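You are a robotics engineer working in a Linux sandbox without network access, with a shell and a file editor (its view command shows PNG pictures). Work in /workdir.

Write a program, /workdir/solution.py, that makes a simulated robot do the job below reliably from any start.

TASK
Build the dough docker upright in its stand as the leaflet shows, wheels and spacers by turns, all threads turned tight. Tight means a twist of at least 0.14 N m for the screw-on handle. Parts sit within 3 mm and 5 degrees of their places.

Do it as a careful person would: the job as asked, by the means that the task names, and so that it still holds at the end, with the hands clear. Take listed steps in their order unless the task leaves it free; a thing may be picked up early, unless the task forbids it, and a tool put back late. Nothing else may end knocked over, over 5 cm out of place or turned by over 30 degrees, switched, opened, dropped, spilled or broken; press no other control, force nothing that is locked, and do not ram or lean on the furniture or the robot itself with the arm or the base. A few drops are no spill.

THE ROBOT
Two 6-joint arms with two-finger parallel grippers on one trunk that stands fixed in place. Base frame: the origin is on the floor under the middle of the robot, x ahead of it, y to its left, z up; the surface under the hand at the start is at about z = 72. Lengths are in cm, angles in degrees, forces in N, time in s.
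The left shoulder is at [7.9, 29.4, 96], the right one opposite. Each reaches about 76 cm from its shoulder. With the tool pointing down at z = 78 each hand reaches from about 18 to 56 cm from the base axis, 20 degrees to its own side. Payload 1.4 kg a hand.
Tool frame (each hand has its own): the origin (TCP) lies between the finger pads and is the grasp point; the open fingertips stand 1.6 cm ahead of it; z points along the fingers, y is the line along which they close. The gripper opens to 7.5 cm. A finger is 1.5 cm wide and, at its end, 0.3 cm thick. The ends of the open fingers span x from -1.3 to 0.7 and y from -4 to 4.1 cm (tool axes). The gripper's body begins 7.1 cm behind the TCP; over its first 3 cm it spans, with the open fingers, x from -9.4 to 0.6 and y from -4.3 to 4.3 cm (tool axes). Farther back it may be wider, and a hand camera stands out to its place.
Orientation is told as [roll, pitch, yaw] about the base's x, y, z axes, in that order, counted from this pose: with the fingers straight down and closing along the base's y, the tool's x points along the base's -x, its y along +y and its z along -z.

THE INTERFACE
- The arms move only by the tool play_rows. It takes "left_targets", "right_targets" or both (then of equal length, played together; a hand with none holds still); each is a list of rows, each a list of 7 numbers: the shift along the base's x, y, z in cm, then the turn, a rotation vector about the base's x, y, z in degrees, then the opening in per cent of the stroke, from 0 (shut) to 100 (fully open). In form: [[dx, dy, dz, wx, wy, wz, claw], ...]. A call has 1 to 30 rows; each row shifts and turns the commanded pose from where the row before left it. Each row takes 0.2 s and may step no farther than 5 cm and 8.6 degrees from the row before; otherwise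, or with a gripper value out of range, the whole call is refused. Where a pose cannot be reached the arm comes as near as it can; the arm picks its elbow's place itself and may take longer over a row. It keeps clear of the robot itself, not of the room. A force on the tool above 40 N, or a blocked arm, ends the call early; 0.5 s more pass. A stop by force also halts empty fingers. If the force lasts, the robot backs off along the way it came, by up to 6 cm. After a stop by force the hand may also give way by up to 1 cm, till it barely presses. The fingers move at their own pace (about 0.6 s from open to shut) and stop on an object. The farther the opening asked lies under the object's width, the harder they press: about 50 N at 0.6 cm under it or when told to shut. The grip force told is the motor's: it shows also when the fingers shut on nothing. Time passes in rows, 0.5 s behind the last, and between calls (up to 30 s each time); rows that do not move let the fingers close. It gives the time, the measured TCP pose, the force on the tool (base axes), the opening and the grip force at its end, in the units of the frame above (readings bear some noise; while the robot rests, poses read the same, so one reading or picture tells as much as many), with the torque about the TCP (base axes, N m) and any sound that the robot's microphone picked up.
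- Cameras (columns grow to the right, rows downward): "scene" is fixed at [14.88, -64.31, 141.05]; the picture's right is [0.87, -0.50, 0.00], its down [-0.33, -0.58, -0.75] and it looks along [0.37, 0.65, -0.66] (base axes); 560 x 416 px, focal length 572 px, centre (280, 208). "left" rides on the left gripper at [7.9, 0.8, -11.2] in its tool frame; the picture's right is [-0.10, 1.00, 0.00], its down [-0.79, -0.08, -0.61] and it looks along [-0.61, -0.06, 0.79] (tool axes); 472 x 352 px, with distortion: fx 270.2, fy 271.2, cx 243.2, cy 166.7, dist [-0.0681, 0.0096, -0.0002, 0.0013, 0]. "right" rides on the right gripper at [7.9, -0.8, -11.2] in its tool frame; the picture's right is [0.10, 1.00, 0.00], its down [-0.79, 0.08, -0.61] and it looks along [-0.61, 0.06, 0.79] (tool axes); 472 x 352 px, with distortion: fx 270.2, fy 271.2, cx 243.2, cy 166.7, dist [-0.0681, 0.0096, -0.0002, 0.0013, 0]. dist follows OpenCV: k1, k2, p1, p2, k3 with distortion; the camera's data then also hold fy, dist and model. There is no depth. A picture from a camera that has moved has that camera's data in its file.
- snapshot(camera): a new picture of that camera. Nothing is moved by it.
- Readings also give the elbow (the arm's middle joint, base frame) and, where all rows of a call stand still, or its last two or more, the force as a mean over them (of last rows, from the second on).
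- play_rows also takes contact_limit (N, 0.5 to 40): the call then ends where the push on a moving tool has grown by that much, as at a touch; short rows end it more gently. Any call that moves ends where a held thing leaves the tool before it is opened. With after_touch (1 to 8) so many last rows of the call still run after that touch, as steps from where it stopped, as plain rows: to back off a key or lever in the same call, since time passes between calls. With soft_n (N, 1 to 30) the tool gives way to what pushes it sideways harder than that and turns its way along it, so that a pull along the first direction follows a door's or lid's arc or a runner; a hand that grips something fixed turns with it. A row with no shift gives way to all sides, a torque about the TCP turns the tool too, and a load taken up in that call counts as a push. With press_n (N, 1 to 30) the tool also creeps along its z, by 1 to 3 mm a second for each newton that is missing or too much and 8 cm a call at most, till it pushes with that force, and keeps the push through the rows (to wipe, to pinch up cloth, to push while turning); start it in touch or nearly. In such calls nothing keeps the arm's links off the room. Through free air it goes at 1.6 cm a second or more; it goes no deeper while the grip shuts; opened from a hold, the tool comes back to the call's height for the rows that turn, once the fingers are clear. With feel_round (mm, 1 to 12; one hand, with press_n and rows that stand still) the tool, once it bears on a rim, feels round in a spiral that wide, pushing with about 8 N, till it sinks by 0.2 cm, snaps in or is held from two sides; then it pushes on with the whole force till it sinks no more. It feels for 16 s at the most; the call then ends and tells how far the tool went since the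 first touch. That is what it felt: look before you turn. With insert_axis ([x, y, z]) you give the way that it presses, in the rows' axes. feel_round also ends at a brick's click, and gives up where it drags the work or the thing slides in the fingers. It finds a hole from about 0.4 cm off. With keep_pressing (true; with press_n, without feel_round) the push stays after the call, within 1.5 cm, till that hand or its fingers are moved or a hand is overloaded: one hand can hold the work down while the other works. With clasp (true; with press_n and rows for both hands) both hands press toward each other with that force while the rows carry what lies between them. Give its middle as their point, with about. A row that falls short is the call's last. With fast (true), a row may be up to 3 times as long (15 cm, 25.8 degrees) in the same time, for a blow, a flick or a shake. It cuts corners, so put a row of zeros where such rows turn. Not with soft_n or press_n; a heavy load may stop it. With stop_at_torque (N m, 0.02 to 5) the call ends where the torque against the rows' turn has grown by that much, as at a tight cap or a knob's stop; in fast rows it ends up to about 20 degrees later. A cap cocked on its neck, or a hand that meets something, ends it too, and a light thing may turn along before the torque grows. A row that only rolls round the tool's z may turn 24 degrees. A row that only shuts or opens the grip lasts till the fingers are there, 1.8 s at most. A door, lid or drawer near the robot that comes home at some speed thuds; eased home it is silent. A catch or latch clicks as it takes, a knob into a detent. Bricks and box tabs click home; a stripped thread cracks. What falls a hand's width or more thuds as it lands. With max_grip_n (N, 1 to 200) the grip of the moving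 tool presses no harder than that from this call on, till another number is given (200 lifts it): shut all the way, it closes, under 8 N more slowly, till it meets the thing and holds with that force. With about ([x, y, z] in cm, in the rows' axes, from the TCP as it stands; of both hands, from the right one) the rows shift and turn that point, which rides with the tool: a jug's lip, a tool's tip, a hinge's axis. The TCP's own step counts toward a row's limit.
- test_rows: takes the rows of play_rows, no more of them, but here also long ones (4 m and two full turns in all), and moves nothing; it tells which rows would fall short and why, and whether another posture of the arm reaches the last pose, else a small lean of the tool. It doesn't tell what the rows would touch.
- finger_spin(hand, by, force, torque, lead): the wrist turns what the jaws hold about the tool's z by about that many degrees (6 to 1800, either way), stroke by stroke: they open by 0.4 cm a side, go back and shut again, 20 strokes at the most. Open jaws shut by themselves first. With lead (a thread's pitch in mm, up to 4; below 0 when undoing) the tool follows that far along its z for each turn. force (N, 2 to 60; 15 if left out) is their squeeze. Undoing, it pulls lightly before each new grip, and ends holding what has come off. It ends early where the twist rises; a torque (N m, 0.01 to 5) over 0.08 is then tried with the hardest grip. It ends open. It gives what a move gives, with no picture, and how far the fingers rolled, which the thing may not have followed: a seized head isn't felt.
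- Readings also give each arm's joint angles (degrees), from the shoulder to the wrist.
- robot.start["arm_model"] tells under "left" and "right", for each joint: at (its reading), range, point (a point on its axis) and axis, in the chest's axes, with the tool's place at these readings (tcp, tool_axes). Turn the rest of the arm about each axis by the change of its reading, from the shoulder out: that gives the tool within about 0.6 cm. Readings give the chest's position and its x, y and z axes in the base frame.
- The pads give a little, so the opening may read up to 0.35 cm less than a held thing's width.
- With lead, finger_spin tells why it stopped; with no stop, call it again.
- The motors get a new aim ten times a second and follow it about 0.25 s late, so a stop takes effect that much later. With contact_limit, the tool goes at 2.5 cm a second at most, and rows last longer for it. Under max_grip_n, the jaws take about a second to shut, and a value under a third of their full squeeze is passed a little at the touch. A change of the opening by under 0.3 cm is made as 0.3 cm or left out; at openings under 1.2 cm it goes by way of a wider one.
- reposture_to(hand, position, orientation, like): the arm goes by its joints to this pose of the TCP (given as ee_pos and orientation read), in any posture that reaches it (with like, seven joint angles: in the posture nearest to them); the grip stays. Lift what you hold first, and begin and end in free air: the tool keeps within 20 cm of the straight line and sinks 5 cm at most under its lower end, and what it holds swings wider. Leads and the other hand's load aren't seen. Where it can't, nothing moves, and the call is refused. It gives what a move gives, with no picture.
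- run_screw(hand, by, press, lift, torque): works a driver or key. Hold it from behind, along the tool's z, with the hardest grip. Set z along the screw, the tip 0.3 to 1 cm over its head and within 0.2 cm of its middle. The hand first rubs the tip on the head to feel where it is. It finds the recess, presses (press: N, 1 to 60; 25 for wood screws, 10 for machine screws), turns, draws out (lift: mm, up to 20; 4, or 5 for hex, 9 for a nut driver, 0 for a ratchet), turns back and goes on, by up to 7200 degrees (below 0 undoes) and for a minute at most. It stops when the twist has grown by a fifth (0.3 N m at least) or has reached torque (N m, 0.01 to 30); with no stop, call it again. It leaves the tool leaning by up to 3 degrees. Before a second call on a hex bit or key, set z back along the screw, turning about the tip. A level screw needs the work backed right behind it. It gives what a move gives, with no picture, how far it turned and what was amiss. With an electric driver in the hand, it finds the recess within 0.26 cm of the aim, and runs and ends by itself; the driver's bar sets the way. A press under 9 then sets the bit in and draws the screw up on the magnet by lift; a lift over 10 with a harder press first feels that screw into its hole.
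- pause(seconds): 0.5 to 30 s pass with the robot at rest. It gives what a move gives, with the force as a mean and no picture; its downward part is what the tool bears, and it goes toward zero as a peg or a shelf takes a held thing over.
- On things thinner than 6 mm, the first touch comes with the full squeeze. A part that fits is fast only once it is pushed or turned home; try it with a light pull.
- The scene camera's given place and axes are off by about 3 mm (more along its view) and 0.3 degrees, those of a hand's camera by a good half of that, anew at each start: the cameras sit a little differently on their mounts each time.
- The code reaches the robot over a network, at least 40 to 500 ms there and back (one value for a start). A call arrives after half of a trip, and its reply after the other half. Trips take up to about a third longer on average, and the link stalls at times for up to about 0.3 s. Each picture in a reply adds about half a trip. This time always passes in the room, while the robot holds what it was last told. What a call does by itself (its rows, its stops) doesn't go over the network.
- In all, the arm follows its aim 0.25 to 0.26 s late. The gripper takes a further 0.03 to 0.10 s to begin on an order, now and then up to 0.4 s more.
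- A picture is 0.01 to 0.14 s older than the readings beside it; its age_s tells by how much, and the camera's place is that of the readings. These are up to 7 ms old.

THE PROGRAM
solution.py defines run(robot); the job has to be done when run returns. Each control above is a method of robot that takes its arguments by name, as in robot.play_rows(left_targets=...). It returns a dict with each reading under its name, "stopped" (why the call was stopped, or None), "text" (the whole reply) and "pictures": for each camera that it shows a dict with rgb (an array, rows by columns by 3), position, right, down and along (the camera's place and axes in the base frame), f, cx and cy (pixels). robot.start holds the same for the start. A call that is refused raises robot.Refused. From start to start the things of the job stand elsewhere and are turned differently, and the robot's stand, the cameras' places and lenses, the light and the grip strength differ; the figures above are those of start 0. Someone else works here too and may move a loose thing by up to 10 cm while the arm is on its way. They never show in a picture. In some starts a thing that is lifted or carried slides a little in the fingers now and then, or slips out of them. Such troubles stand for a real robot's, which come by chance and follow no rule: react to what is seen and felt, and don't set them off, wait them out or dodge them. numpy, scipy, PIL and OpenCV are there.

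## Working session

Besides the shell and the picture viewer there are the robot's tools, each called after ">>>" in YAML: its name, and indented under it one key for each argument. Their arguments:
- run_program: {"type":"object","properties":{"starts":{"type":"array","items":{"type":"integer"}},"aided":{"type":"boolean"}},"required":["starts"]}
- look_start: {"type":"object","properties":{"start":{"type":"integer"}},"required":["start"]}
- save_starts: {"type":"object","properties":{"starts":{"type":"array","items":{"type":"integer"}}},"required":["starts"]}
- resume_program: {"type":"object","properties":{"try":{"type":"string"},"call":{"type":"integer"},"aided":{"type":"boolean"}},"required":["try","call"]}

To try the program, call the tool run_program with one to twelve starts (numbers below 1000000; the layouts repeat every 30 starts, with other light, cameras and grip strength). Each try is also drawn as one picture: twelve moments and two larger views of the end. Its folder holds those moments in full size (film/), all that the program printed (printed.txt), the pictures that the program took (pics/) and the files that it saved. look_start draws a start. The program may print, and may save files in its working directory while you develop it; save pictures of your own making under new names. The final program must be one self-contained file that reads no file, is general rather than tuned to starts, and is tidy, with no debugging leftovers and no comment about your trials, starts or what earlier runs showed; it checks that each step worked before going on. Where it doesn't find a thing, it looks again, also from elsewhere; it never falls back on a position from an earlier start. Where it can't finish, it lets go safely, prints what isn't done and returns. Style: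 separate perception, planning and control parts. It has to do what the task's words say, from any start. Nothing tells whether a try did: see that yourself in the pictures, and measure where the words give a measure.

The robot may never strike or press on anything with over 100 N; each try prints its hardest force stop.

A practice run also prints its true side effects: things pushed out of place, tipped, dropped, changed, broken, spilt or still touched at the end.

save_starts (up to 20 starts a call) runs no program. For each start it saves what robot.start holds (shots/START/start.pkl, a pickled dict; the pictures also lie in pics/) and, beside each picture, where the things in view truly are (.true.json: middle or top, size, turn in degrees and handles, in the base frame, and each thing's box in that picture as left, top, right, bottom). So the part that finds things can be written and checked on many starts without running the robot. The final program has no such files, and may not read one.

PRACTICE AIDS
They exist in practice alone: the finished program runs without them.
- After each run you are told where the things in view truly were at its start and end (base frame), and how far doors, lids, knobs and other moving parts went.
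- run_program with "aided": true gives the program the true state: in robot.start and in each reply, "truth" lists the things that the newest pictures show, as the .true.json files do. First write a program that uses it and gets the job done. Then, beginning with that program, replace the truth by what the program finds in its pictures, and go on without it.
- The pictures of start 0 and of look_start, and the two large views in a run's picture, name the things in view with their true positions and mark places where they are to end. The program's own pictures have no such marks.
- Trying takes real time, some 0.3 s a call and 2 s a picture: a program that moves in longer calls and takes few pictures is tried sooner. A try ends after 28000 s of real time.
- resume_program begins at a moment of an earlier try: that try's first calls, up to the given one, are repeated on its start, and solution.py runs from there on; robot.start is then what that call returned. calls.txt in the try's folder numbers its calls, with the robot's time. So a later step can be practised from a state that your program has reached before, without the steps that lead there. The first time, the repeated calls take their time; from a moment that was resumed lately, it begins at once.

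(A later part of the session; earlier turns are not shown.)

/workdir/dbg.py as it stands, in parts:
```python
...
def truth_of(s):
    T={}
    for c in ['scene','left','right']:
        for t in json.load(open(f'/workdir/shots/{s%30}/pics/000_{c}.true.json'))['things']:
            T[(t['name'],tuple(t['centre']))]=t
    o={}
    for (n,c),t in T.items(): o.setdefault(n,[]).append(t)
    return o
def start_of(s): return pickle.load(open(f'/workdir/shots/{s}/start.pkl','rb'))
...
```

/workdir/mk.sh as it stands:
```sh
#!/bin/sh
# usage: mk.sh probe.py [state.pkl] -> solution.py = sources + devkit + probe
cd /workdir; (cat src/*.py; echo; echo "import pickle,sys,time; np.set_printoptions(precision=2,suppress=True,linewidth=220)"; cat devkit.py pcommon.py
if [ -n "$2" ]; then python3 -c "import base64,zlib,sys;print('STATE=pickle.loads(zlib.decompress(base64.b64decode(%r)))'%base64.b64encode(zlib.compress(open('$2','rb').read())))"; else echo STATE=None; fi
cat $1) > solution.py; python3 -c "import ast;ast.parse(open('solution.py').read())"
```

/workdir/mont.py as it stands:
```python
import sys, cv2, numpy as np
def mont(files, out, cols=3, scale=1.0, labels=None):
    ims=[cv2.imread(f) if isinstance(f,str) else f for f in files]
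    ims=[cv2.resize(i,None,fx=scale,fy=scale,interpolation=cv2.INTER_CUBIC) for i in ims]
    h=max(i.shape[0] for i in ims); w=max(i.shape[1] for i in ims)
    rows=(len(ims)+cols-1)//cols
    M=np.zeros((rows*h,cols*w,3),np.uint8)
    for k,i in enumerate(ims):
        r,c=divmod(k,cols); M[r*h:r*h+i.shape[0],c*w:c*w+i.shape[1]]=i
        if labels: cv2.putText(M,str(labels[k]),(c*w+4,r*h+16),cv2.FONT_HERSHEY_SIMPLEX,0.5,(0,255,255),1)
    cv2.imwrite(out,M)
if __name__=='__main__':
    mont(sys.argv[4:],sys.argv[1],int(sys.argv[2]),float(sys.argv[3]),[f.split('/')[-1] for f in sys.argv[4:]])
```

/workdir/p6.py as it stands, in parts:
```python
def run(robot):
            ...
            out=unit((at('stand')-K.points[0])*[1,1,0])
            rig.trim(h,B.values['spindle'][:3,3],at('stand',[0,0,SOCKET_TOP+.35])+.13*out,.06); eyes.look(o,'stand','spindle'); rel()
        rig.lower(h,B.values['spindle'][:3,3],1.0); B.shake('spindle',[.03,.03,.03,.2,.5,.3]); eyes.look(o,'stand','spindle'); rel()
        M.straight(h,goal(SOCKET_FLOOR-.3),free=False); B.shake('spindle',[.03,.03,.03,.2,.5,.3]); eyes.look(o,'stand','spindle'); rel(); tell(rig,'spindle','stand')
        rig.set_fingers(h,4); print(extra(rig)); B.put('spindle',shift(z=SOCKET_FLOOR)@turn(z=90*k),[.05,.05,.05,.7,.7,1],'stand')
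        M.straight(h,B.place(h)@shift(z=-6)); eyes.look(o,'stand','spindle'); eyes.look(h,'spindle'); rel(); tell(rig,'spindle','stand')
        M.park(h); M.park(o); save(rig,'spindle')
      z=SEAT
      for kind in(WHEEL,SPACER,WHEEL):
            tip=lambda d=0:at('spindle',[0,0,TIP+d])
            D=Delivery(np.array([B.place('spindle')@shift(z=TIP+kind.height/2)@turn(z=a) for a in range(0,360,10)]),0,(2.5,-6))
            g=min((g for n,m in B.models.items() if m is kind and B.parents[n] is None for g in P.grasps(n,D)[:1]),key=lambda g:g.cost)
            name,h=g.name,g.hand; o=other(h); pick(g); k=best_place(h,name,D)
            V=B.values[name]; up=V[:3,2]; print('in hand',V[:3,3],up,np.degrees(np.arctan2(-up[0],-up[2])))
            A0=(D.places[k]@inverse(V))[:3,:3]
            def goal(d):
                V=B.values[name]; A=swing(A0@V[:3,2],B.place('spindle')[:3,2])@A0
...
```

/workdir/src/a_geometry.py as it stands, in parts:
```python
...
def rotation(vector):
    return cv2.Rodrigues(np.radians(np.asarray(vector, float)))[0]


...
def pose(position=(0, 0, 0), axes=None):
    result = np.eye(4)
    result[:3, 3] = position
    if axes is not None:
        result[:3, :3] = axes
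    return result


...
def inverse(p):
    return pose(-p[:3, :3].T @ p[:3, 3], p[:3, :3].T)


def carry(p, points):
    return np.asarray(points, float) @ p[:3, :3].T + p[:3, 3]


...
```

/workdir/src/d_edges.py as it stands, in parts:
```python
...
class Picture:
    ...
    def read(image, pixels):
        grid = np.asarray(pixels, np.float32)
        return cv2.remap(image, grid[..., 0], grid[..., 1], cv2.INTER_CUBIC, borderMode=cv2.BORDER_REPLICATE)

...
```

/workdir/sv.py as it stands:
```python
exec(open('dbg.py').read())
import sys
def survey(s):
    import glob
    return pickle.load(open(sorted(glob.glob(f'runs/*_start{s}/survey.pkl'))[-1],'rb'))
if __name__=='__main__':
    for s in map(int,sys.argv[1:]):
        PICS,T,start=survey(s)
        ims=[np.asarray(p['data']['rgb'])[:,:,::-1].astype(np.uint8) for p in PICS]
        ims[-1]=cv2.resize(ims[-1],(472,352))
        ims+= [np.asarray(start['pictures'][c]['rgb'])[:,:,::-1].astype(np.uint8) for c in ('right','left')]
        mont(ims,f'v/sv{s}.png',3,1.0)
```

>>> run_program:
  starts: [0]
  aided: true

```text
start 0: the program ran to its end; ended at 235 s after 183 calls; force stops 0; side effects: none; picture: runs/015_start0/film.png
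truly, at the start (base frame, cm): docker stand middle [43.4, 7.6, 74.6], turned -30.0 degrees; docker spindle middle [40.6, -26.4, 83.9], turned -88.0 degrees; spiked wheel middle [32.1, 27.2, 73.9], turned -109.0 degrees; red spacer middle [51.2, -29.5, 73.5], turned -88.0 degrees; spiked wheel middle [34.3, 38.2, 73.9], turned -27.0 degrees; red spacer middle [27.0, -9.5, 73.5], turned 71.0 degrees; spiked wheel middle [54.8, 47.5, 73.9], turned -63.0 degrees; red spacer middle [26.1, -16.3, 73.5], turned -21.0 degrees; spiked wheel middle [45.8, 43.8, 73.9], turned -158.0 degrees; red spacer middle [46.9, -25.3, 73.5], turned -43.0 degrees; spiked wheel middle [48.8, 34.5, 73.9], turned 156.0 degrees; screw-on handle middle [45.7, -20.2, 74.2], turned 102.0 degrees; docker parts board middle [38.3, -19.5, 73.7], turned -88.0 degrees; spiked wheel board middle [43.2, 39.1, 72.5], turned -91.0 degrees; docker leaflet middle [69.8, -14.8, 85.3], turned -90.0 degrees
truly, at the end (base frame, cm): docker stand middle [43.4, 7.6, 74.6], turned -30.0 degrees; docker spindle middle [43.4, 7.6, 84.1], turned -30.0 degrees; spiked wheel middle [32.1, 27.2, 73.9], turned -109.0 degrees; red spacer middle [43.3, 7.6, 82.9], turned -40.0 degrees; spiked wheel middle [34.3, 38.2, 73.9], turned -27.0 degrees; red spacer middle [27.0, -9.5, 73.5], turned 71.0 degrees; spiked wheel middle [43.3, 7.6, 84.3], turned -110.0 degrees; red spacer middle [26.1, -16.3, 73.5], turned -21.0 degrees; spiked wheel middle [43.3, 7.6, 81.5], turned 150.0 degrees; red spacer middle [46.9, -25.3, 73.5], turned -43.0 degrees; spiked wheel middle [48.8, 34.5, 73.9], turned 156.0 degrees; screw-on handle middle [45.7, -20.2, 74.2], turned 98.0 degrees; docker parts board middle [38.3, -19.5, 73.7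], turned -88.0 degrees; spiked wheel board middle [43.2, 39.1, 72.5], turned -91.0 degrees
q [ 0.05  0.14 -0.23  0.52  0.19  0.28] F [ 2.3 -2.5  0.5] w 5.3 
   see  61 right  spindle   ok sup 0.80 len  194 share 0.24 surp   0.2 [-0.03  0.01 -0.02 -0.06 -0.04  0.05]
   see  61 right  wheel 2   ok sup 0.53 len  282 share 0.69 surp   1.9 [ 0.06  0.14  0.11 -0.82  0.49  0.22]
rel [ 0.03 -0.   -2.38] [ 1.28 -0.37] [0.13 0.07 0.09 0.39 0.7  1.23]
      TRUE docker spindle [43.4, 7.6, 84.1] yaw -30.0 tilt 0
      TRUE spiked wheel [32.1, 27.2, 73.9] yaw -109.0 tilt 0
      TRUE spiked wheel [34.3, 38.2, 73.9] yaw -27.0 tilt 0
      TRUE spiked wheel [43.4, 7.6, 93.4] yaw -109.0 tilt 1
      TRUE spiked wheel [43.3, 7.6, 81.5] yaw 150.0 tilt 0
      TRUE spiked wheel [48.8, 34.5, 73.9] yaw 156.0 tilt 0
  go left t 223.3 p [42.38  7.9  90.67] miss [-0.12  0.1  -0.1 ] dq [-0.04  0.05  0.01  0.35 -0.    0.07] F [ 0.5 -0.8  2.7] w 5.3 
   see  62 right  spindle   ok sup 0.84 len   94 share 0.11 surp   1.1 [-0.07 -0.09 -0.08 -0.01 -0.17 -0.01]
   see  62 right  wheel 2   ok sup 0.52 len  282 share 0.55 surp   0.8 [ 0.03  0.09  0.16  0.44  0.38 -0.13]
rel [-0.09  0.05 -6.01] [ 0.42 -0.28] [0.15 0.06 0.11 0.46 0.68 1.23]
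      TRUE docker spindle [43.3, 7.7, 84.1] yaw -30.0 tilt 0
      TRUE spiked wheel [32.1, 27.2, 73.9] yaw -109.0 tilt 0
      TRUE spiked wheel [34.3, 38.2, 73.9] yaw -27.0 tilt 0
      TRUE spiked wheel [43.3, 7.7, 89.8] yaw -110.0 tilt 1
      TRUE spiked wheel [43.3, 7.7, 81.5] yaw 150.0 tilt 0
      TRUE spiked wheel [48.8, 34.5, 73.9] yaw 156.0 tilt 0
[]
  go left t 226.5 p [39.24  9.67 96.73] miss [-0.07 -0.   -0.08] dq [-0.02 -0.12  0.33 -0.23 -0.16  0.06] F [ 1.6  0.1 -1.5] w 6.9 
   see  63 left   spindle   ok sup 0.64 len  277 share 0.38 surp   2.7 [ 0.16 -0.2   0.12 -0.1  -0.13 -0.14]
   see  63 left   wheel 2   ok sup 0.60 len  571 share 0.93 surp   2.9 [-0.18 -0.01 -0.06 -0.15 -0.16 -8.26]
      TRUE docker spindle [43.4, 7.6, 84.1] yaw -30.0 tilt 0
      TRUE spiked wheel [32.1, 27.2, 73.9] yaw -109.0 tilt 0
      TRUE spiked wheel [34.3, 38.2, 73.9] yaw -27.0 tilt 0
      TRUE spiked wheel [43.3, 7.6, 84.3] yaw -110.0 tilt 0
      TRUE spiked wheel [43.3, 7.6, 81.5] yaw 150.0 tilt 0
      TRUE spiked wheel [48.8, 34.5, 73.9] yaw 156.0 tilt 0
  go left t 229.7 p [29.87 33.06 99.  ] miss [-0.06  0.02 -0.05] dq [ 0.16 -0.11  0.23 -0.09  0.33  0.02] F [-2.  -1.5 -2.8] w 6.9 
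  go right t 235.0 p [ 29.95 -32.9   99.03] miss [-0.12  0.   -0.02] dq [ 0.04 -0.06  0.12  0.16  0.04 -0.22] F [-0.6  1.9 -2.8] w 3.88 
SAVED wheel2 t 235.0
```

```bash
cd /workdir && grep -v -e '^  go' -e TRUE runs/015_start0/printed.txt | cut -c1-150 | sed -n '1,200p' | awk '/PICK wheel/{c++} c<2' | cut -c1-130; grep -i -c thud runs/015_start0/printed.txt; grep -e corner -e '^{' -e '^\[' -e 'in hand' runs/015_start0/printed.txt | tail -12
```

```text
   see   1 left   left      ok sup 0.79 len  222 share 1.00 surp   3.2 [-0.01  0.24  0.09 -0.17  0.05 -0.03]
   see   1 left   stand     ok sup 0.84 len  690 share 1.00 surp   2.8 [ 1.5   2.48 -0.83  0.53  0.62  5.46]
   see   2 left   left      ok sup 0.91 len  221 share 1.00 surp   0.5 [-0.02 -0.    0.03 -0.03 -0.06 -0.02]
   see   2 left   wheel board ok sup 0.95 len  533 share 0.70 surp   1.4 [-0.33  0.28  0.28  0.22 -0.34  1.3 ]
   see   2 left   wheel 0   ok sup 0.74 len  515 share 1.00 surp   0.2 [-0.02  0.11 -0.05 -0.12  0.06  0.76]
   see   2 left   wheel 1   ok sup 0.81 len  482 share 1.00 surp   0.0 [-0.07  0.02  0.    0.01 -0.03  0.45]
   see   2 left   wheel 2   ok sup 0.84 len  289 share 1.00 surp   0.3 [-0.12  0.17 -0.01  0.15 -0.12  0.63]
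   see   2 left   wheel 3   ok sup 0.81 len  354 share 1.00 surp   0.1 [-0.09 -0.03  0.02 -0.08  0.03  0.38]
   see   2 left   wheel 4   ok sup 0.81 len  340 share 1.00 surp   0.1 [-0.07 -0.1   0.01 -0.07 -0.01 -0.05]
   see   3 left   left      ok sup 0.96 len  221 share 1.00 surp   0.2 [ 0.   -0.    0.    0.03  0.01 -0.01]
   see   3 left   stand     ok sup 0.88 len  650 share 1.00 surp   6.5 [-0.06 -0.57  0.12 -0.36 -0.03  0.01]
   see   4 right  right     ok sup 0.79 len  224 share 1.00 surp   2.3 [ 0.17  0.16 -0.07 -0.05  0.05 -0.1 ]
   see   4 right  stand     ok sup 0.92 len  151 share 0.26 surp   4.5 [ 3.13  4.25  2.    4.17 -0.22 -3.09]
   see   5 right  right     ok sup 0.79 len  223 share 1.00 surp   0.5 [-0.01  0.01  0.01  0.04 -0.07 -0.02]
   see   5 right  parts board ok sup 0.87 len  512 share 0.68 surp   9.2 [-1.72 -0.62  0.93 -0.27 -1.02 -0.3 ]
   see   5 right  spindle   ok sup 0.78 len  158 share 0.39 surp   3.4 [ 0.03 -0.28 -0.09  0.01  0.88 -0.02]
   see   5 right  spacer 0  NO sup 0.00 len    0 share 0.00 surp   0.0 [0. 0. 0. 0. 0. 0.]
   see   5 right  spacer 1  ok sup 0.90 len  114 share 1.00 surp   0.5 [-0.02  0.37 -0.    0.02 -0.09  0.01]
   see   5 right  spacer 2  ok sup 0.82 len  120 share 1.00 surp   0.1 [-0.16 -0.06 -0.01  0.11 -0.02 -0.01]
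   see   5 right  spacer 3  ok sup 0.76 len   37 share 0.42 surp   0.5 [-0.25 -0.28 -0.01  0.02  0.01 -0.07]
   see   6 right  right     ok sup 0.98 len  224 share 1.00 surp   0.2 [ 0.01 -0.   -0.02  0.01  0.01 -0.01]
   see   6 right  stand     ok sup 0.87 len  630 share 0.94 surp  21.6 [-0.53  0.62 -1.09 -0.51  0.99  0.6 ]
PICK spindle right cost 0.78 5.0 tilt 30.000000000198483
   see   7 right  spindle   ok sup 0.77 len  342 share 0.39 surp   5.0 [ 0.61  0.36  0.36  0.64 -0.58 -0.13]
   see   8 right  spindle   ok sup 0.69 len  484 share 0.53 surp  19.0 [ 0.3  -0.04  0.19 -0.79 -0.01 -0.47]
   see   9 right  spindle   ok sup 0.75 len  600 share 0.65 surp   3.2 [ 0.06 -0.01  0.11 -0.39  0.01 -0.02]
corner [ 0.1   0.33 16.56] [ 0.    0.33 16.59]
{'left': 7.5, 'right': 0.89} []
   see  10 right  spindle   ok sup 0.75 len  461 share 0.51 surp   0.7 [ 0.04  0.33  0.01  1.36  0.08 -0.17]
   see  11 left   stand     ok sup 0.77 len  679 share 0.79 surp   3.6 [ 0.54 -0.12  0.21  0.06 -0.41 -0.35]
   see  11 left   spindle   ok sup 0.89 len  204 share 0.30 surp   5.0 [ 0.33  0.1   0.11 -0.58 -0.18 -1.52]
   see  12 right  spindle   ok sup 0.73 len  456 share 0.51 surp   1.3 [ 0.02  0.01 -0.    0.26 -0.09  0.09]
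   see  13 left   stand     ok sup 0.78 len  622 share 0.73 surp   0.4 [ 0.07  0.   -0.01  0.02 -0.03 -0.06]
   see  13 left   spindle   ok sup 0.78 len  343 share 0.54 surp   2.5 [-0.07  0.06 -0.09 -0.38  0.03  0.45]
rel [-0.12 -0.06  5.3  -0.42  0.14  0.91] [0.09 0.03 0.03 0.2  0.32 0.7 ]
   see  14 left   stand     ok sup 0.78 len  628 share 0.74 surp   0.5 [ 0.02  0.01 -0.04  0.06 -0.02 -0.02]
   see  14 left   spindle   ok sup 0.74 len  331 share 0.49 surp  20.1 [-0.44  0.05 -0.05 -0.24  0.28 -2.45]
rel [-0.38 -0.06  5.41 -0.58  0.16 -1.46] [0.09 0.02 0.03 0.17 0.31 0.48]
   see  15 left   stand     ok sup 0.79 len  586 share 0.68 surp   0.4 [ 0.05 -0.01 -0.01  0.   -0.07  0.01]
   see  15 left   spindle   ok sup 0.84 len  312 share 0.46 surp   6.0 [ 0.23 -0.09  0.17 -0.45 -0.23  0.57]
rel [-0.33 -0.04  4.92 -1.14  0.06 -0.85] [0.1  0.03 0.03 0.21 0.38 0.52]
   see  16 left   stand     ok sup 0.80 len  594 share 0.71 surp   0.4 [ 0.05 -0.   -0.01  0.   -0.06 -0.01]
   see  16 left   spindle   ok sup 0.80 len  328 share 0.50 surp   1.5 [ 0.15 -0.02 -0.08 -0.29 -0.03 -0.17]
rel [-0.11 -0.01  1.34  0.07  0.06 -0.3 ] [0.15 0.03 0.04 0.23 0.43 0.53]
[]
   see  17 left   stand     ok sup 0.79 len  605 share 0.72 surp   0.1 [ 0.03 -0.01 -0.    0.01 -0.06  0.01]
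   see  17 left   spindle   ok sup 0.81 len  323 share 0.49 surp   4.5 [-0.02 -0.02  0.06 -0.33  1.29  0.18]
   see  18 right  spindle   ok sup 0.80 len  338 share 0.45 surp   3.8 [-0.3   0.18  0.08  0.09 -0.32  0.11]
rel [-0.01 -0.01  1.25 -0.36  0.77  0.06] [0.05 0.03 0.03 0.24 0.29 0.7 ]
SAVED spindle t 79.6
PICK wheel 3 left cost 0.05 7.2 tilt 31.00000000019074
   see  19 left   wheel 3   ok sup 0.79 len  721 share 1.00 surp   2.5 [-0.19 -0.27  0.18 -0.52  0.4   0.26]
   see  20 left   wheel 3   ok sup 0.77 len  770 share 1.00 surp   1.1 [-0.04 -0.02  0.15 -0.08  0.12 -0.05]
   see  21 left   wheel 3   ok sup 0.73 len  759 share 1.00 surp  12.8 [-0.01  0.21  0.05 -0.08  0.14 -0.23]
corner [ 0.4  -0.15 -0.72] [ 0.4  -0.   -0.68]
{'left': 5.34, 'right': 4.01} []
   see  22 left   wheel 3   ok sup 0.68 len  718 share 0.95 surp   0.3 [-0.06 -0.11 -0.01  0.01  0.07 -0.32]
in hand [-0.23 -0.02  1.23] [-0.51  0.   -0.86] 30.67433826372398
   see  23 right  spindle   ok sup 0.78 len  275 share 0.35 surp   4.2 [-0.29  0.22  0.33  0.42 -0.44  0.47]
   see  23 right  wheel 3   NO sup 0.41 len  404 share 0.79 surp   5.2 [-0.31 -0.2  -0.06 -0.34 -0.56 -0.2 ]
   see  24 left   wheel 3   ok sup 0.51 len  725 share 0.95 surp   1.3 [ 0.06 -0.01  0.03  0.   -0.03 -0.02]
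   see  24 left   spindle   ok sup 0.67 len  251 share 0.30 surp   0.8 [-0.23 -0.01  0.03 -0.11  0.13 -0.01]
rel [ 0.4  -0.25  2.64] [-0.71 -0.11] [0.13 0.08 0.12 0.29 0.43 0.79]
   see  25 right  spindle   ok sup 0.76 len  278 share 0.36 surp   0.3 [ 0.01  0.    0.03  0.07 -0.15  0.03]
   see  25 right  wheel 3   NO sup 0.35 len  381 share 0.77 surp   4.3 [-0.25 -0.   -0.12 -0.35 -0.4  -0.15]
   see  26 left   wheel 3   ok sup 0.51 len  723 share 0.95 surp   0.3 [ 0.   -0.01  0.   -0.   -0.   -0.05]
   see  26 left   spindle   ok sup 0.83 len  252 share 0.31 surp   2.9 [-0.08  0.17  0.05 -0.09 -0.01  0.15]
rel [-0.01 -0.19  0.25] [0.33 0.23] [0.11 0.06 0.1  0.23 0.4  0.78]
   see  27 right  spindle   ok sup 0.78 len  278 share 0.36 surp   0.1 [ 0.02  0.03  0.04  0.05 -0.09  0.01]
   see  27 right  wheel 3   NO sup 0.24 len  352 share 0.73 surp   3.8 [ 0.03 -0.04  0.17  0.19 -0.37  0.17]
   see  28 left   wheel 3   ok sup 0.51 len  723 share 0.95 surp   0.1 [ 0.   -0.    0.   -0.04 -0.01 -0.03]
   see  28 left   spindle   ok sup 0.84 len  250 share 0.32 surp   0.9 [-0.01  0.03  0.09 -0.15 -0.08  0.03]
rel [-0.1  -0.07  0.28] [ 0.46 -0.04] [0.1  0.05 0.09 0.2  0.39 0.77]
SAVED wheel3_above t 108.6
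   see  29 right  spindle   ok sup 0.83 len  250 share 0.31 surp   0.7 [ 0.05  0.04  0.03  0.    0.1  -0.03]
   see  29 right  wheel 3   NO sup 0.37 len  322 share 0.73 surp   3.5 [-0.13 -0.02 -0.06 -0.35 -0.49 -0.14]
   see  30 left   wheel 3   ok sup 0.52 len  722 share 0.95 surp   0.2 [ 0.02 -0.    0.01  0.03 -0.04 -0.  ]
   see  30 left   spindle   ok sup 0.90 len  227 share 0.30 surp   0.6 [-0.03 -0.03  0.01  0.01 -0.02 -0.04]
rel [ 0.03 -0.1  -0.73] [ 1.46 -0.1 ] [0.1  0.04 0.15 0.18 0.42 0.77]
   see  31 right  spindle   ok sup 0.81 len  194 share 0.23 surp   0.3 [-0.04 -0.07 -0.05  0.01  0.02 -0.01]
   see  31 right  wheel 3   ok sup 0.53 len  323 share 0.72 surp   5.1 [-0.12  0.09 -0.11  0.24 -2.18 -0.38]
rel [-0.01 -0.02 -2.52] [2.14 0.17] [0.07 0.12 0.1  0.65 0.38 1.03]
   see  32 right  spindle   ok sup 0.88 len   89 share 0.10 surp   0.1 [-0.02 -0.01 -0.02 -0.07  0.07  0.01]
   see  32 right  wheel 3   ok sup 0.54 len  274 share 0.53 surp   2.8 [-0.05 -0.15  0.15 -0.56 -0.93  0.49]
rel [ 0.04 -0.03 -5.83] [ 0.78 -0.41] [0.06 0.14 0.11 0.67 0.49 1.06]
[]
   see  33 left   spindle   ok sup 0.74 len  329 share 0.46 surp   1.1 [ 0.09 -0.1   0.15  0.02 -0.12 -0.07]
   see  33 left   wheel 3   ok sup 0.59 len  352 share 0.59 surp   1.9 [-0.04  0.03 -0.13 -0.32 -0.6  -0.16]
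SAVED wheel3 t 127.8
PICK spacer 0 right cost 0.09 4.2 tilt 31.000000000190717
   see  34 right  spacer 0  ok sup 0.91 len  235 share 1.00 surp   3.3 [ 0.78 -0.33 -0.13  0.31 -0.03 -0.16]
   see  35 right  spacer 0  ok sup 0.86 len  235 share 1.00 surp  13.1 [ 0.31  0.02 -0.09  0.36  0.37 -0.19]
   see  36 right  spacer 0  ok sup 0.89 len  236 share 1.00 surp   3.2 [ 0.01  0.12 -0.12  0.44 -0.19  0.03]
corner [ 0.1  -0.28 -0.17] [-0.   -0.15 -0.28]
{'left': 6.93, 'right': 2.28} []
   see  37 right  spacer 0  ok sup 0.90 len  180 share 0.72 surp   0.6 [ 0.08  0.01 -0.08  0.68  0.19 -0.07]
in hand [0.16 0.01 1.63] [-0.5  -0.   -0.87] 29.77937046076387
   see  38 left   spindle   ok sup 0.85 len  274 share 0.37 surp   1.6 [ 0.04 -0.11 -0.03  0.32  0.   -0.21]
   see  38 left   spacer 0  ok sup 0.71 len  108 share 0.84 surp   1.9 [0.04 0.04 0.27 0.02 0.73 0.18]
   see  39 right  spacer 0  ok sup 0.88 len  177 share 0.72 surp   0.7 [-0.01  0.    0.   -0.11 -0.3  -0.04]
   see  39 right  spindle   ok sup 0.72 len  249 share 0.30 surp   5.7 [-0.05  0.32  0.17  0.32  0.56 -0.03]
rel [0.12 0.49 2.61] [-0.11 -0.04] [0.08 0.08 0.08 0.5  0.53 2.11]
   see  40 left   spindle   ok sup 0.82 len  276 share 0.37 surp   1.3 [ 0.06  0.   -0.03  0.29 -0.05 -0.  ]
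   see  40 left   spacer 0  ok sup 0.71 len   59 share 0.80 surp   0.5 [ 0.02 -0.08 -0.01 -0.38 -0.07  0.  ]
   see  41 right  spacer 0  ok sup 0.91 len  180 share 0.73 surp   0.2 [ 0.   -0.01  0.   -0.09 -0.14 -0.02]
   see  41 right  spindle   ok sup 0.81 len  272 share 0.33 surp   0.2 [ 0.02  0.06  0.02  0.08  0.05 -0.01]
rel [0.02 0.11 0.48] [0.41 0.34] [0.06 0.07 0.07 0.43 0.44 2.07]
   see  42 left   spindle   ok sup 0.81 len  278 share 0.37 surp   0.6 [ 0.04  0.   -0.01  0.18 -0.04  0.01]
   see  42 left   spacer 0  ok sup 0.72 len   57 share 0.77 surp   1.2 [ 0.02 -0.03  0.17 -0.07 -0.09 -0.01]
   see  43 right  spacer 0  ok sup 0.90 len  180 share 0.73 surp   0.1 [ 0.   -0.01  0.01  0.01 -0.05  0.02]
   see  43 right  spindle   ok sup 0.81 len  273 share 0.33 surp   0.2 [-0.02  0.06  0.01  0.06  0.08  0.01]
rel [0.03 0.08 0.48] [0.37 0.3 ] [0.05 0.07 0.07 0.39 0.39 2.04]
SAVED spacer0_above t 161.1
   see  44 left   spindle   ok sup 0.87 len  245 share 0.33 surp   1.2 [ 0.05  0.03 -0.   -0.14  0.04  0.06]
   see  44 left   spacer 0  ok sup 0.68 len   59 share 0.77 surp   0.2 [0.   0.03 0.05 0.01 0.01 0.04]
   see  45 right  spacer 0  ok sup 0.89 len  180 share 0.72 surp   0.2 [ 0.    0.    0.   -0.04 -0.11 -0.06]
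   see  45 right  spindle   ok sup 0.86 len  263 share 0.32 surp   1.2 [ 0.05  0.14  0.09  0.14 -0.04 -0.01]
rel [ 0.07  0.29 -0.68] [0.56 1.07] [0.04 0.06 0.07 0.37 0.36 2.01]
   see  46 left   spindle   ok sup 0.99 len  176 share 0.22 surp   0.2 [ 0.02 -0.    0.    0.17 -0.01  0.  ]
   see  46 left   spacer 0  ok sup 0.70 len   66 share 0.53 surp   1.1 [ 0.06 -0.1  -0.05 -1.   -0.07 -0.15]
rel [-0.1   0.02 -2.5 ] [0.03 0.81] [0.13 0.07 0.1  0.91 1.05 2.26]
   see  47 left   spindle   ok sup 0.97 len   92 share 0.11 surp   0.1 [-0.01 -0.01 -0.01  0.09 -0.01 -0.01]
   see  47 left   spacer 0  ok sup 0.77 len   69 share 0.51 surp   1.0 [-0.01 -0.1  -0.13 -1.23 -0.31  0.1 ]
rel [ 0.12 -0.07 -5.75] [-0.13  1.02] [0.16 0.06 0.12 1.12 1.4  2.48]
[]
   see  48 right  spindle   ok sup 0.78 len  308 share 0.43 surp   0.5 [ 0.08  0.17  0.1   0.16  0.02 -0.02]
   see  48 right  spacer 0  ok sup 0.86 len   99 share 0.61 surp   1.0 [ 0.02 -0.08 -0.11  0.12  0.03  0.93]
SAVED spacer0 t 179.4
0
corner [ 0.4  -0.15 -0.72] [ 0.4  -0.   -0.68]
{'left': 5.34, 'right': 4.01} []
in hand [-0.23 -0.02  1.23] [-0.51  0.   -0.86] 30.67433826372398
[]
corner [ 0.1  -0.28 -0.17] [-0.   -0.15 -0.28]
{'left': 6.93, 'right': 2.28} []
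in hand [0.16 0.01 1.63] [-0.5  -0.   -0.87] 29.77937046076387
[]
corner [-0.28 -0.36 -0.74] [-0.06 -0.4  -0.68]
{'left': 5.3, 'right': 3.88} []
in hand [-0.2  -0.01  1.18] [-0.51  0.   -0.86] 30.750739747768225
[]
```

```bash
cd /workdir && R=runs/015_start0 && python3 mont.py v/a.png 3 0.55 $R/o027.jpg $R/o028.jpg $R/o042.jpg $R/o043.jpg $R/o014.jpg $R/o063.jpg && tail -3 $R/calls.txt | cut -c1-150; ls $R | grep -v jpg
```

```text
181 226.7 s snapshot
182 229.7 s play_rows
183 235.0 s play_rows
calls.txt
film
film.png
lag.pkl
pics
pics.pkl
printed.txt
solution.py
state_spacer0.pkl
state_spacer0_above.pkl
state_spindle.pkl
state_wheel2.pkl
state_wheel2_above.pkl
state_wheel3.pkl
state_wheel3_above.pkl
```

View /workdir/v/a.png

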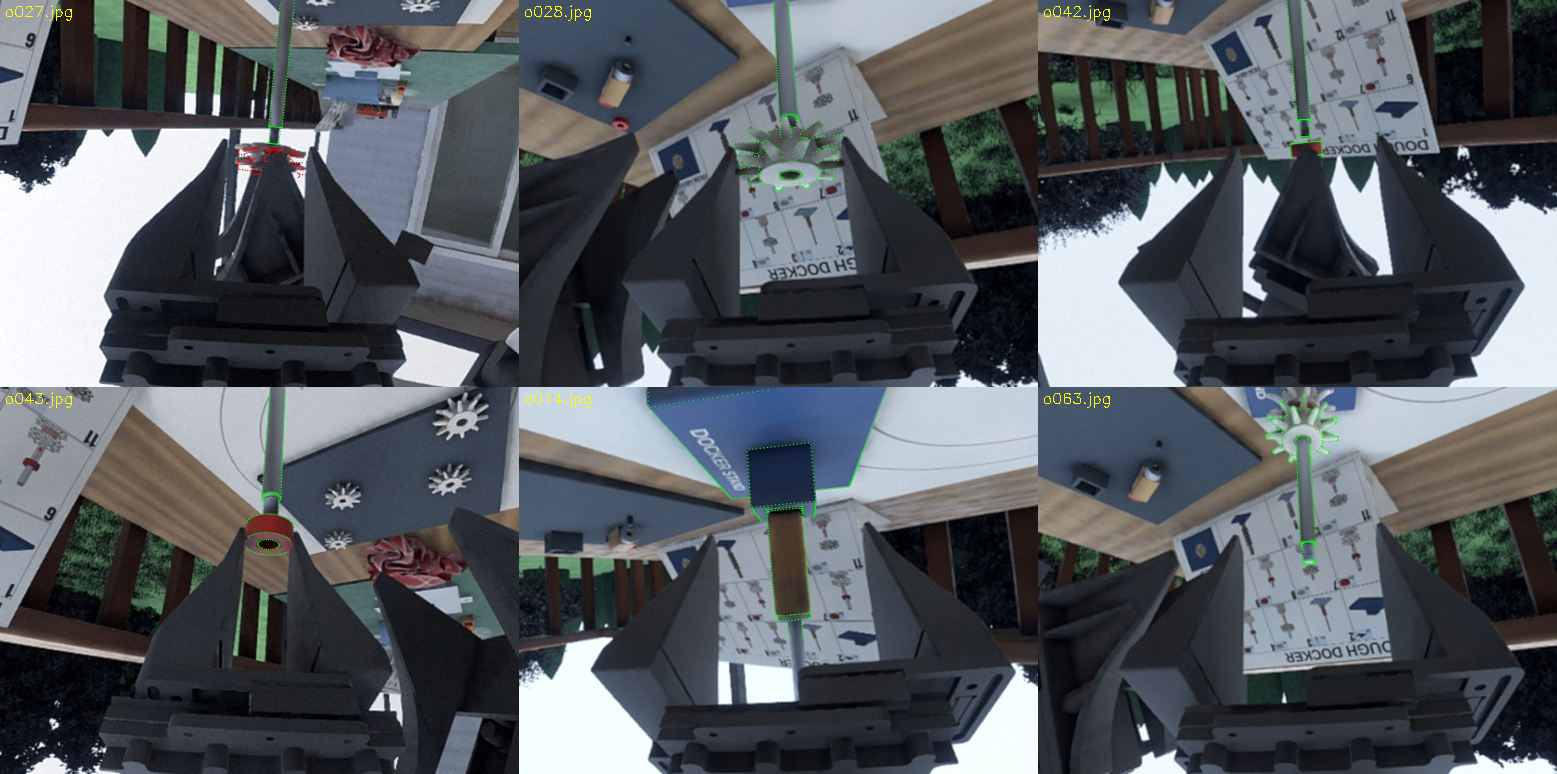

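```bash
cd /workdir && sed -i 's/^      z=SEAT$/      z=STATE["more"].get("z",SEAT) if STATE else SEAT/; s/for kind in(WHEEL,SPACER,WHEEL):/for kind in([WHEEL,SPACER]*4+[WHEEL])[sum(p=="spindle" for p in B.parents.values()):]:/' p6.py && ./mk.sh p6.py runs/015_start0/state_wheel2.pkl
```

```text
(no output)
```

>>> resume_program:
  try: "runs/015_start0"
  call: 183
  aided: true

```text
start 0: the program ran to its end; ended at 562 s after 255 calls; force stops 0; side effects: none; picture: runs/016_start0/film.png
truly, at the start (base frame, cm): docker stand middle [43.4, 7.6, 74.6], turned -30.0 degrees; docker spindle middle [40.6, -26.4, 83.9], turned -88.0 degrees; spiked wheel middle [32.1, 27.2, 73.9], turned -109.0 degrees; red spacer middle [51.2, -29.5, 73.5], turned -88.0 degrees; spiked wheel middle [34.3, 38.2, 73.9], turned -27.0 degrees; red spacer middle [27.0, -9.5, 73.5], turned 71.0 degrees; spiked wheel middle [54.8, 47.5, 73.9], turned -63.0 degrees; red spacer middle [26.1, -16.3, 73.5], turned -21.0 degrees; spiked wheel middle [45.8, 43.8, 73.9], turned -158.0 degrees; red spacer middle [46.9, -25.3, 73.5], turned -43.0 degrees; spiked wheel middle [48.8, 34.5, 73.9], turned 156.0 degrees; screw-on handle middle [45.7, -20.2, 74.2], turned 102.0 degrees; docker parts board middle [38.3, -19.5, 73.7], turned -88.0 degrees; spiked wheel board middle [43.2, 39.1, 72.5], turned -91.0 degrees; docker leaflet middle [69.8, -14.8, 85.3], turned -90.0 degrees
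truly, at the end (base frame, cm): docker stand middle [43.4, 7.6, 74.6], turned -30.0 degrees; docker spindle middle [43.3, 7.6, 84.1], turned -30.0 degrees; spiked wheel middle [43.3, 7.6, 92.6], turned 170.0 degrees; red spacer middle [43.4, 7.6, 82.9], turned -39.0 degrees; spiked wheel middle [43.3, 7.6, 89.8], turned -65.0 degrees; red spacer middle [43.3, 7.6, 85.7], turned 111.0 degrees; spiked wheel middle [43.4, 7.6, 84.3], turned -109.0 degrees; red spacer middle [43.3, 7.6, 88.4], turned 25.0 degrees; spiked wheel middle [43.4, 7.6, 81.5], turned 150.0 degrees; red spacer middle [43.3, 7.6, 91.2], turned -83.0 degrees; spiked wheel middle [43.3, 7.6, 87.1], turned 124.0 degrees; screw-on handle middle [45.8, -20.2, 74.2], turned -25.0 degrees; docker parts board middle [38.3, -19.5, 73.7], turned -88.0 degrees; spiked wheel board middle [43.2, 39.1, 72.5], turned -91.0 degrees
  7.59 94.4 ] miss [-0.06 -0.14  0.13] dq [ 0.21  0.05 -0.36  0.36  0.07  0.14] F [ 2.6 -1.9  0.3] w 5.34 
   see  88 right  spindle   NO sup 0.00 len   17 share 0.02 surp   0.0 [0. 0. 0. 0. 0. 0.]
   see  88 right  wheel 0   NO sup 0.50 len  306 share 0.74 surp   7.3 [-0.12  0.   -0.11 -1.45 -2.13  0.55]
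rel [-0.05 -0.14 -2.43] [0.19 0.  ] [0.2  0.14 0.21 1.11 1.16 1.71]
      TRUE docker spindle [43.4, 7.6, 84.1] yaw -30.0 tilt 0
      TRUE spiked wheel [43.4, 7.6, 93.3] yaw 170.0 tilt 3
      TRUE spiked wheel [43.4, 7.6, 89.8] yaw -65.0 tilt 0
      TRUE spiked wheel [43.4, 7.6, 84.3] yaw -109.0 tilt 0
      TRUE spiked wheel [43.4, 7.6, 81.5] yaw 150.0 tilt 0
      TRUE spiked wheel [43.4, 7.6, 87.1] yaw 124.0 tilt 0
  go left t 549.9 p [43.05  7.43 93.47] miss [ 0.51 -0.26  2.67] dq [-0.07 -2.33 -2.19  1.76 -0.02 -0.02] F [-4.4  1.9 15. ] w 5.34 
   see  89 right  spindle   NO sup 0.00 len    0 share 0.00 surp   0.0 [0. 0. 0. 0. 0. 0.]
   see  89 right  wheel 0   ok sup 0.68 len  299 share 0.65 surp  10.8 [-0.16  0.02  0.13 -2.12 -3.85  0.71]
rel [ 0.65  0.03 -3.26] [ 1.57 -0.52] [0.17 0.17 0.14 0.72 0.63 1.64]
      TRUE docker spindle [43.7, 7.5, 84.1] yaw -30.0 tilt 2
      TRUE spiked wheel [44.0, 7.3, 92.6] yaw 170.0 tilt 2
      TRUE spiked wheel [43.8, 7.3, 89.8] yaw -65.0 tilt 2
      TRUE spiked wheel [43.7, 7.4, 84.3] yaw -109.0 tilt 2
      TRUE spiked wheel [43.6, 7.5, 81.5] yaw 150.0 tilt 2
      TRUE spiked wheel [43.8, 7.4, 87.1] yaw 124.0 tilt 2
[]
  go left t 553.0 p [39.58  9.43 97.03] miss [ 0.09 -0.06  0.13] dq [-0.08 -0.07 -0.1  -0.16 -0.19  0.08] F [-0.6  0.8 -2.9] w 6.93 
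   see  90 left   spindle   NO sup 0.43 len   60 share 0.08 surp  19.8 [-0.41 -0.2  -0.35  1.68  0.31 -0.24]
   see  90 left   wheel 0   ok sup 0.63 len  632 share 0.93 surp   4.9 [ -0.12  -0.15   0.03  -0.06  -0.87 -16.59]
      TRUE docker spindle [43.3, 7.6, 84.1] yaw -30.0 tilt 0
      TRUE spiked wheel [43.3, 7.6, 92.6] yaw 170.0 tilt 0
      TRUE spiked wheel [43.3, 7.6, 89.8] yaw -65.0 tilt 0
      TRUE spiked wheel [43.4, 7.6, 84.3] yaw -109.0 tilt 0
      TRUE spiked wheel [43.4, 7.6, 81.5] yaw 150.0 tilt 0
      TRUE spiked wheel [43.3, 7.6, 87.1] yaw 124.0 tilt 0
  go left t 556.4 p [29.98 33.12 99.05] miss [-0.02  0.08  0.04] dq [-0.09  0.11 -0.2   0.22  0.09 -0.17] F [ 1.5 -1.5  1.7] w 6.93 
  go right t 561.5 p [ 30.07 -32.95  99.07] miss [ 0.01 -0.01  0.01] dq [-0.11 -0.32  0.26 -0.32 -0.19 -0.22] F [-0.6  0.5 -1.4] w 3.88 
SAVED wheel0 t 561.5
```

```bash
cd /workdir && R=runs/016_start0 && ls $R | grep -v jpg; tail -2 $R/calls.txt; grep -e PICK -e corner -e 'in hand' -e SAVED $R/printed.txt | cut -c1-100; grep -c ' NO ' $R/printed.txt; grep -B1 -A0 '^      TRUE docker spindle' $R/printed.txt | grep ^rel | cut -c1-60 | paste - - - | head -12
```

```text
calls.txt
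film
film.png
lag.pkl
pics
pics.pkl
printed.txt
solution.py
state_spacer1.pkl
state_spacer1_above.pkl
state_spacer2.pkl
state_spacer2_above.pkl
state_spacer3.pkl
state_spacer3_above.pkl
state_wheel0.pkl
state_wheel0_above.pkl
state_wheel1.pkl
state_wheel1_above.pkl
state_wheel4.pkl
state_wheel4_above.pkl
437 556.4 s play_rows
438 561.5 s play_rows
PICK spacer 1 left cost 0.08 4.2 tilt 31.000000000190763
corner [ 0.01  0.37 -0.3 ] [ 0.11  0.11 -0.28]
in hand [ 0.19 -0.    1.43] [-0.51 -0.01 -0.86] 30.983712363209747
SAVED spacer1_above t 272.4
SAVED spacer1 t 290.9
PICK wheel 4 left cost 0.09 7.2 tilt 31.00000000019073
corner [ 0.32  0.16 -0.66] [ 0.36  0.18 -0.68]
in hand [-0.23  0.    1.23] [-0.52  0.   -0.85] 31.258888714431002
SAVED wheel4_above t 327.9
SAVED wheel4 t 347.3
PICK spacer 2 left cost 0.16 4.2 tilt 31.00000000019074
corner [-0.31  0.05 -0.29] [-0.09  0.12 -0.28]
in hand [0.29 0.01 1.38] [-0.52 -0.02 -0.85] 31.49723633091601
SAVED spacer2_above t 380.1
SAVED spacer2 t 398.5
PICK wheel 1 left cost 0.51 7.2 tilt 31.00000000019068
corner [-0.39 -0.13 -0.69] [-0.28 -0.28 -0.68]
in hand [-0.15 -0.02  1.21] [-0.51  0.01 -0.86] 30.699594522888486
SAVED wheel1_above t 427.3
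SAVED wheel1 t 446.5
PICK spacer 3 right cost 1.73 4.2 tilt 31.00000000019068
corner [ 0.09  0.03 -0.16] [ 0.11 -0.11 -0.28]
in hand [0.42 0.   1.48] [-0.53 -0.01 -0.85] 31.72512440450737
SAVED spacer3_above t 484.4
SAVED spacer3 t 503.9
PICK wheel 0 left cost 0.86 7.2 tilt 31.00000000019068
corner [ 0.36 -0.09 -0.76] [ 0.38 -0.12 -0.68]
in hand [-0.23 -0.01  1.16] [-0.51 -0.   -0.86] 30.61070282499529
SAVED wheel0_above t 542.2
SAVED wheel0 t 561.5
19
rel [ 0.19 -0.07 -0.65] [0.85 0.41] [0.05 0.05 0.06 0.37 0.3	rel [-0.03 -0.11 -2.55] [0.34 0.23] [0.11 0.1  0.09 0.9  0.9	rel [-0.03  0.06 -6.16] [ 0.26 -0.16] [0.11 0.11 0.13 1.24 1
rel [-0.2  -0.15 -0.81] [1.51 0.59] [0.09 0.06 0.15 0.24 0.3	rel [-0.03 -0.04 -2.51] [0.64 0.39] [0.08 0.11 0.1  0.58 0.4	rel [-0.    0.02 -5.98] [-0.58 -0.41] [0.08 0.13 0.12 0.64 0
rel [-0.24  0.09 -0.52] [ 1.46 -0.22] [0.05 0.05 0.06 0.37 0	rel [-0.08 -0.04 -2.55] [ 0.12 -0.19] [0.1  0.09 0.1  0.92 1	rel [-0.04  0.16 -5.95] [ 0.32 -0.25] [0.13 0.12 0.13 1.19 1
rel [-0.06 -0.01 -0.82] [ 1.52 -0.28] [0.08 0.07 0.15 0.32 0	rel [-0.   -0.03 -2.41] [0.66 0.23] [0.1  0.09 0.1  0.52 0.5	rel [-0.03 -0.11 -5.83] [ 0.6  -0.42] [0.14 0.13 0.13 0.59 0
rel [-0.04  0.31 -0.96] [-0.07  1.09] [0.06 0.05 0.07 0.37 0	rel [ 0.    0.19 -1.4 ] [-0.48 -0.86] [0.12 0.1  0.11 0.92 1	rel [ 0.09  0.33 -4.41] [ 0.   -1.46] [0.16 0.14 0.14 1.37 1
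rel [ 0.05  0.09 -0.65] [ 1.15 -0.16] [0.11 0.06 0.15 0.35 0	rel [-0.05 -0.14 -2.43] [0.19 0.  ] [0.2  0.14 0.21 1.11 1.1	rel [ 0.65  0.03 -3.26] [ 1.57 -0.52] [0.17 0.17 0.14 0.72 0
```

View /workdir/runs/016_start0/film.png

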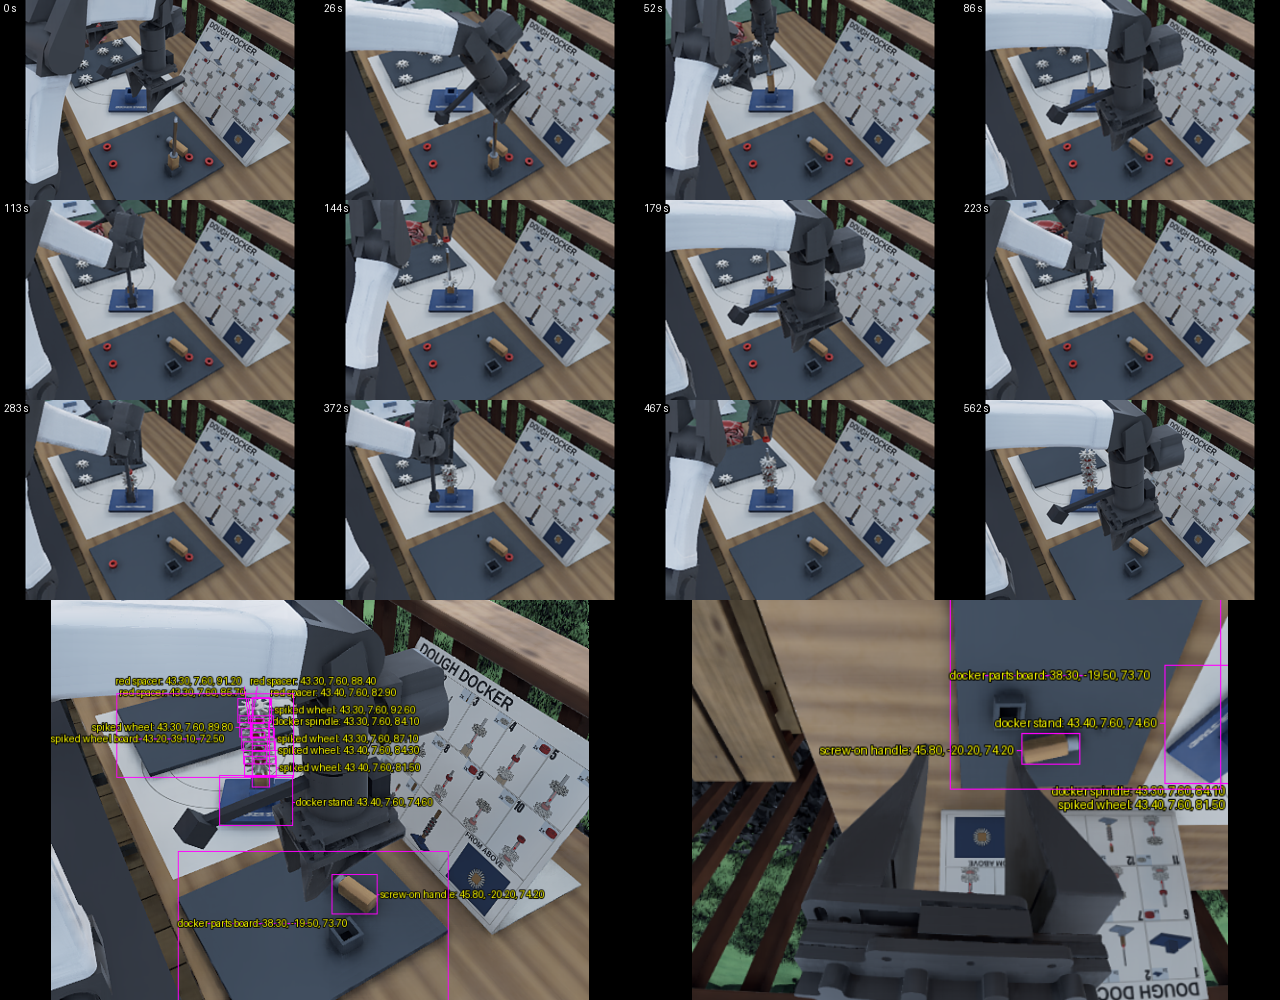

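```bash
cd /workdir && cat > lf.py <<'E'
exec(open('sv.py').read().split("if __name__")[0])
out=[]
for s in range(30):
    T=truth_of(s)
    if 'docker leaflet' not in T: out.append('%d:?'%s); continue
    L=T['docker leaflet'][0]; F=inverse(pose(L['centre'],rotation([0,0,L['yaw']+90])))
    d=[]
    for n,r in(('spiked wheel',2.7),('red spacer',1.2),('screw-on handle',3),('docker stand',0),('docker spindle',0)):
        for t in T.get(n,[]):
            p=carry(F,t['centre'])
            if abs(p[1])<27: d.append((round(-9.65-p[0],1),n.split()[-1][:3]))
    out.append('%d:%s'%(s,min(d) if d else None))
print(*out)
ims=[]
for s in range(1,12):
    P=survey(s)[0]; ims.append(np.asarray(P[0 if s%2 else 5]['data']['rgb'])[:290,:,::-1].astype(np.uint8))
ims.append(np.asarray(start_of(27)['pictures']['right']['rgb'])[:290,:,::-1].astype(np.uint8))
mont(ims,'v/a.png',4,.8,list(range(1,12))+[27])
E
python3 lf.py
```

```text
0:(np.float64(8.9), 'spa') 1:(np.float64(10.4), 'han') 2:(np.float64(11.1), 'spa') 3:(np.float64(10.1), 'han') 4:? 5:(np.float64(8.2), 'spa') 6:(np.float64(8.2), 'spa') 7:(np.float64(15.6), 'spa') 8:(np.float64(11.8), 'spa') 9:(np.float64(7.6), 'spa') 10:(np.float64(10.1), 'han') 11:(np.float64(6.5), 'spa') 12:(np.float64(8.2), 'spa') 13:(np.float64(10.1), 'spa') 14:(np.float64(7.8), 'spa') 15:(np.float64(13.8), 'spa') 16:(np.float64(10.5), 'spa') 17:(np.float64(8.6), 'spa') 18:(np.float64(17.5), 'spa') 19:? 20:(np.float64(5.6), 'spa') 21:(np.float64(14.5), 'spa') 22:(np.float64(8.1), 'spa') 23:(np.float64(17.8), 'spa') 24:? 25:? 26:(np.float64(10.9), 'spa') 27:(np.float64(6.5), 'spa') 28:(np.float64(10.0), 'spa') 29:?
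```

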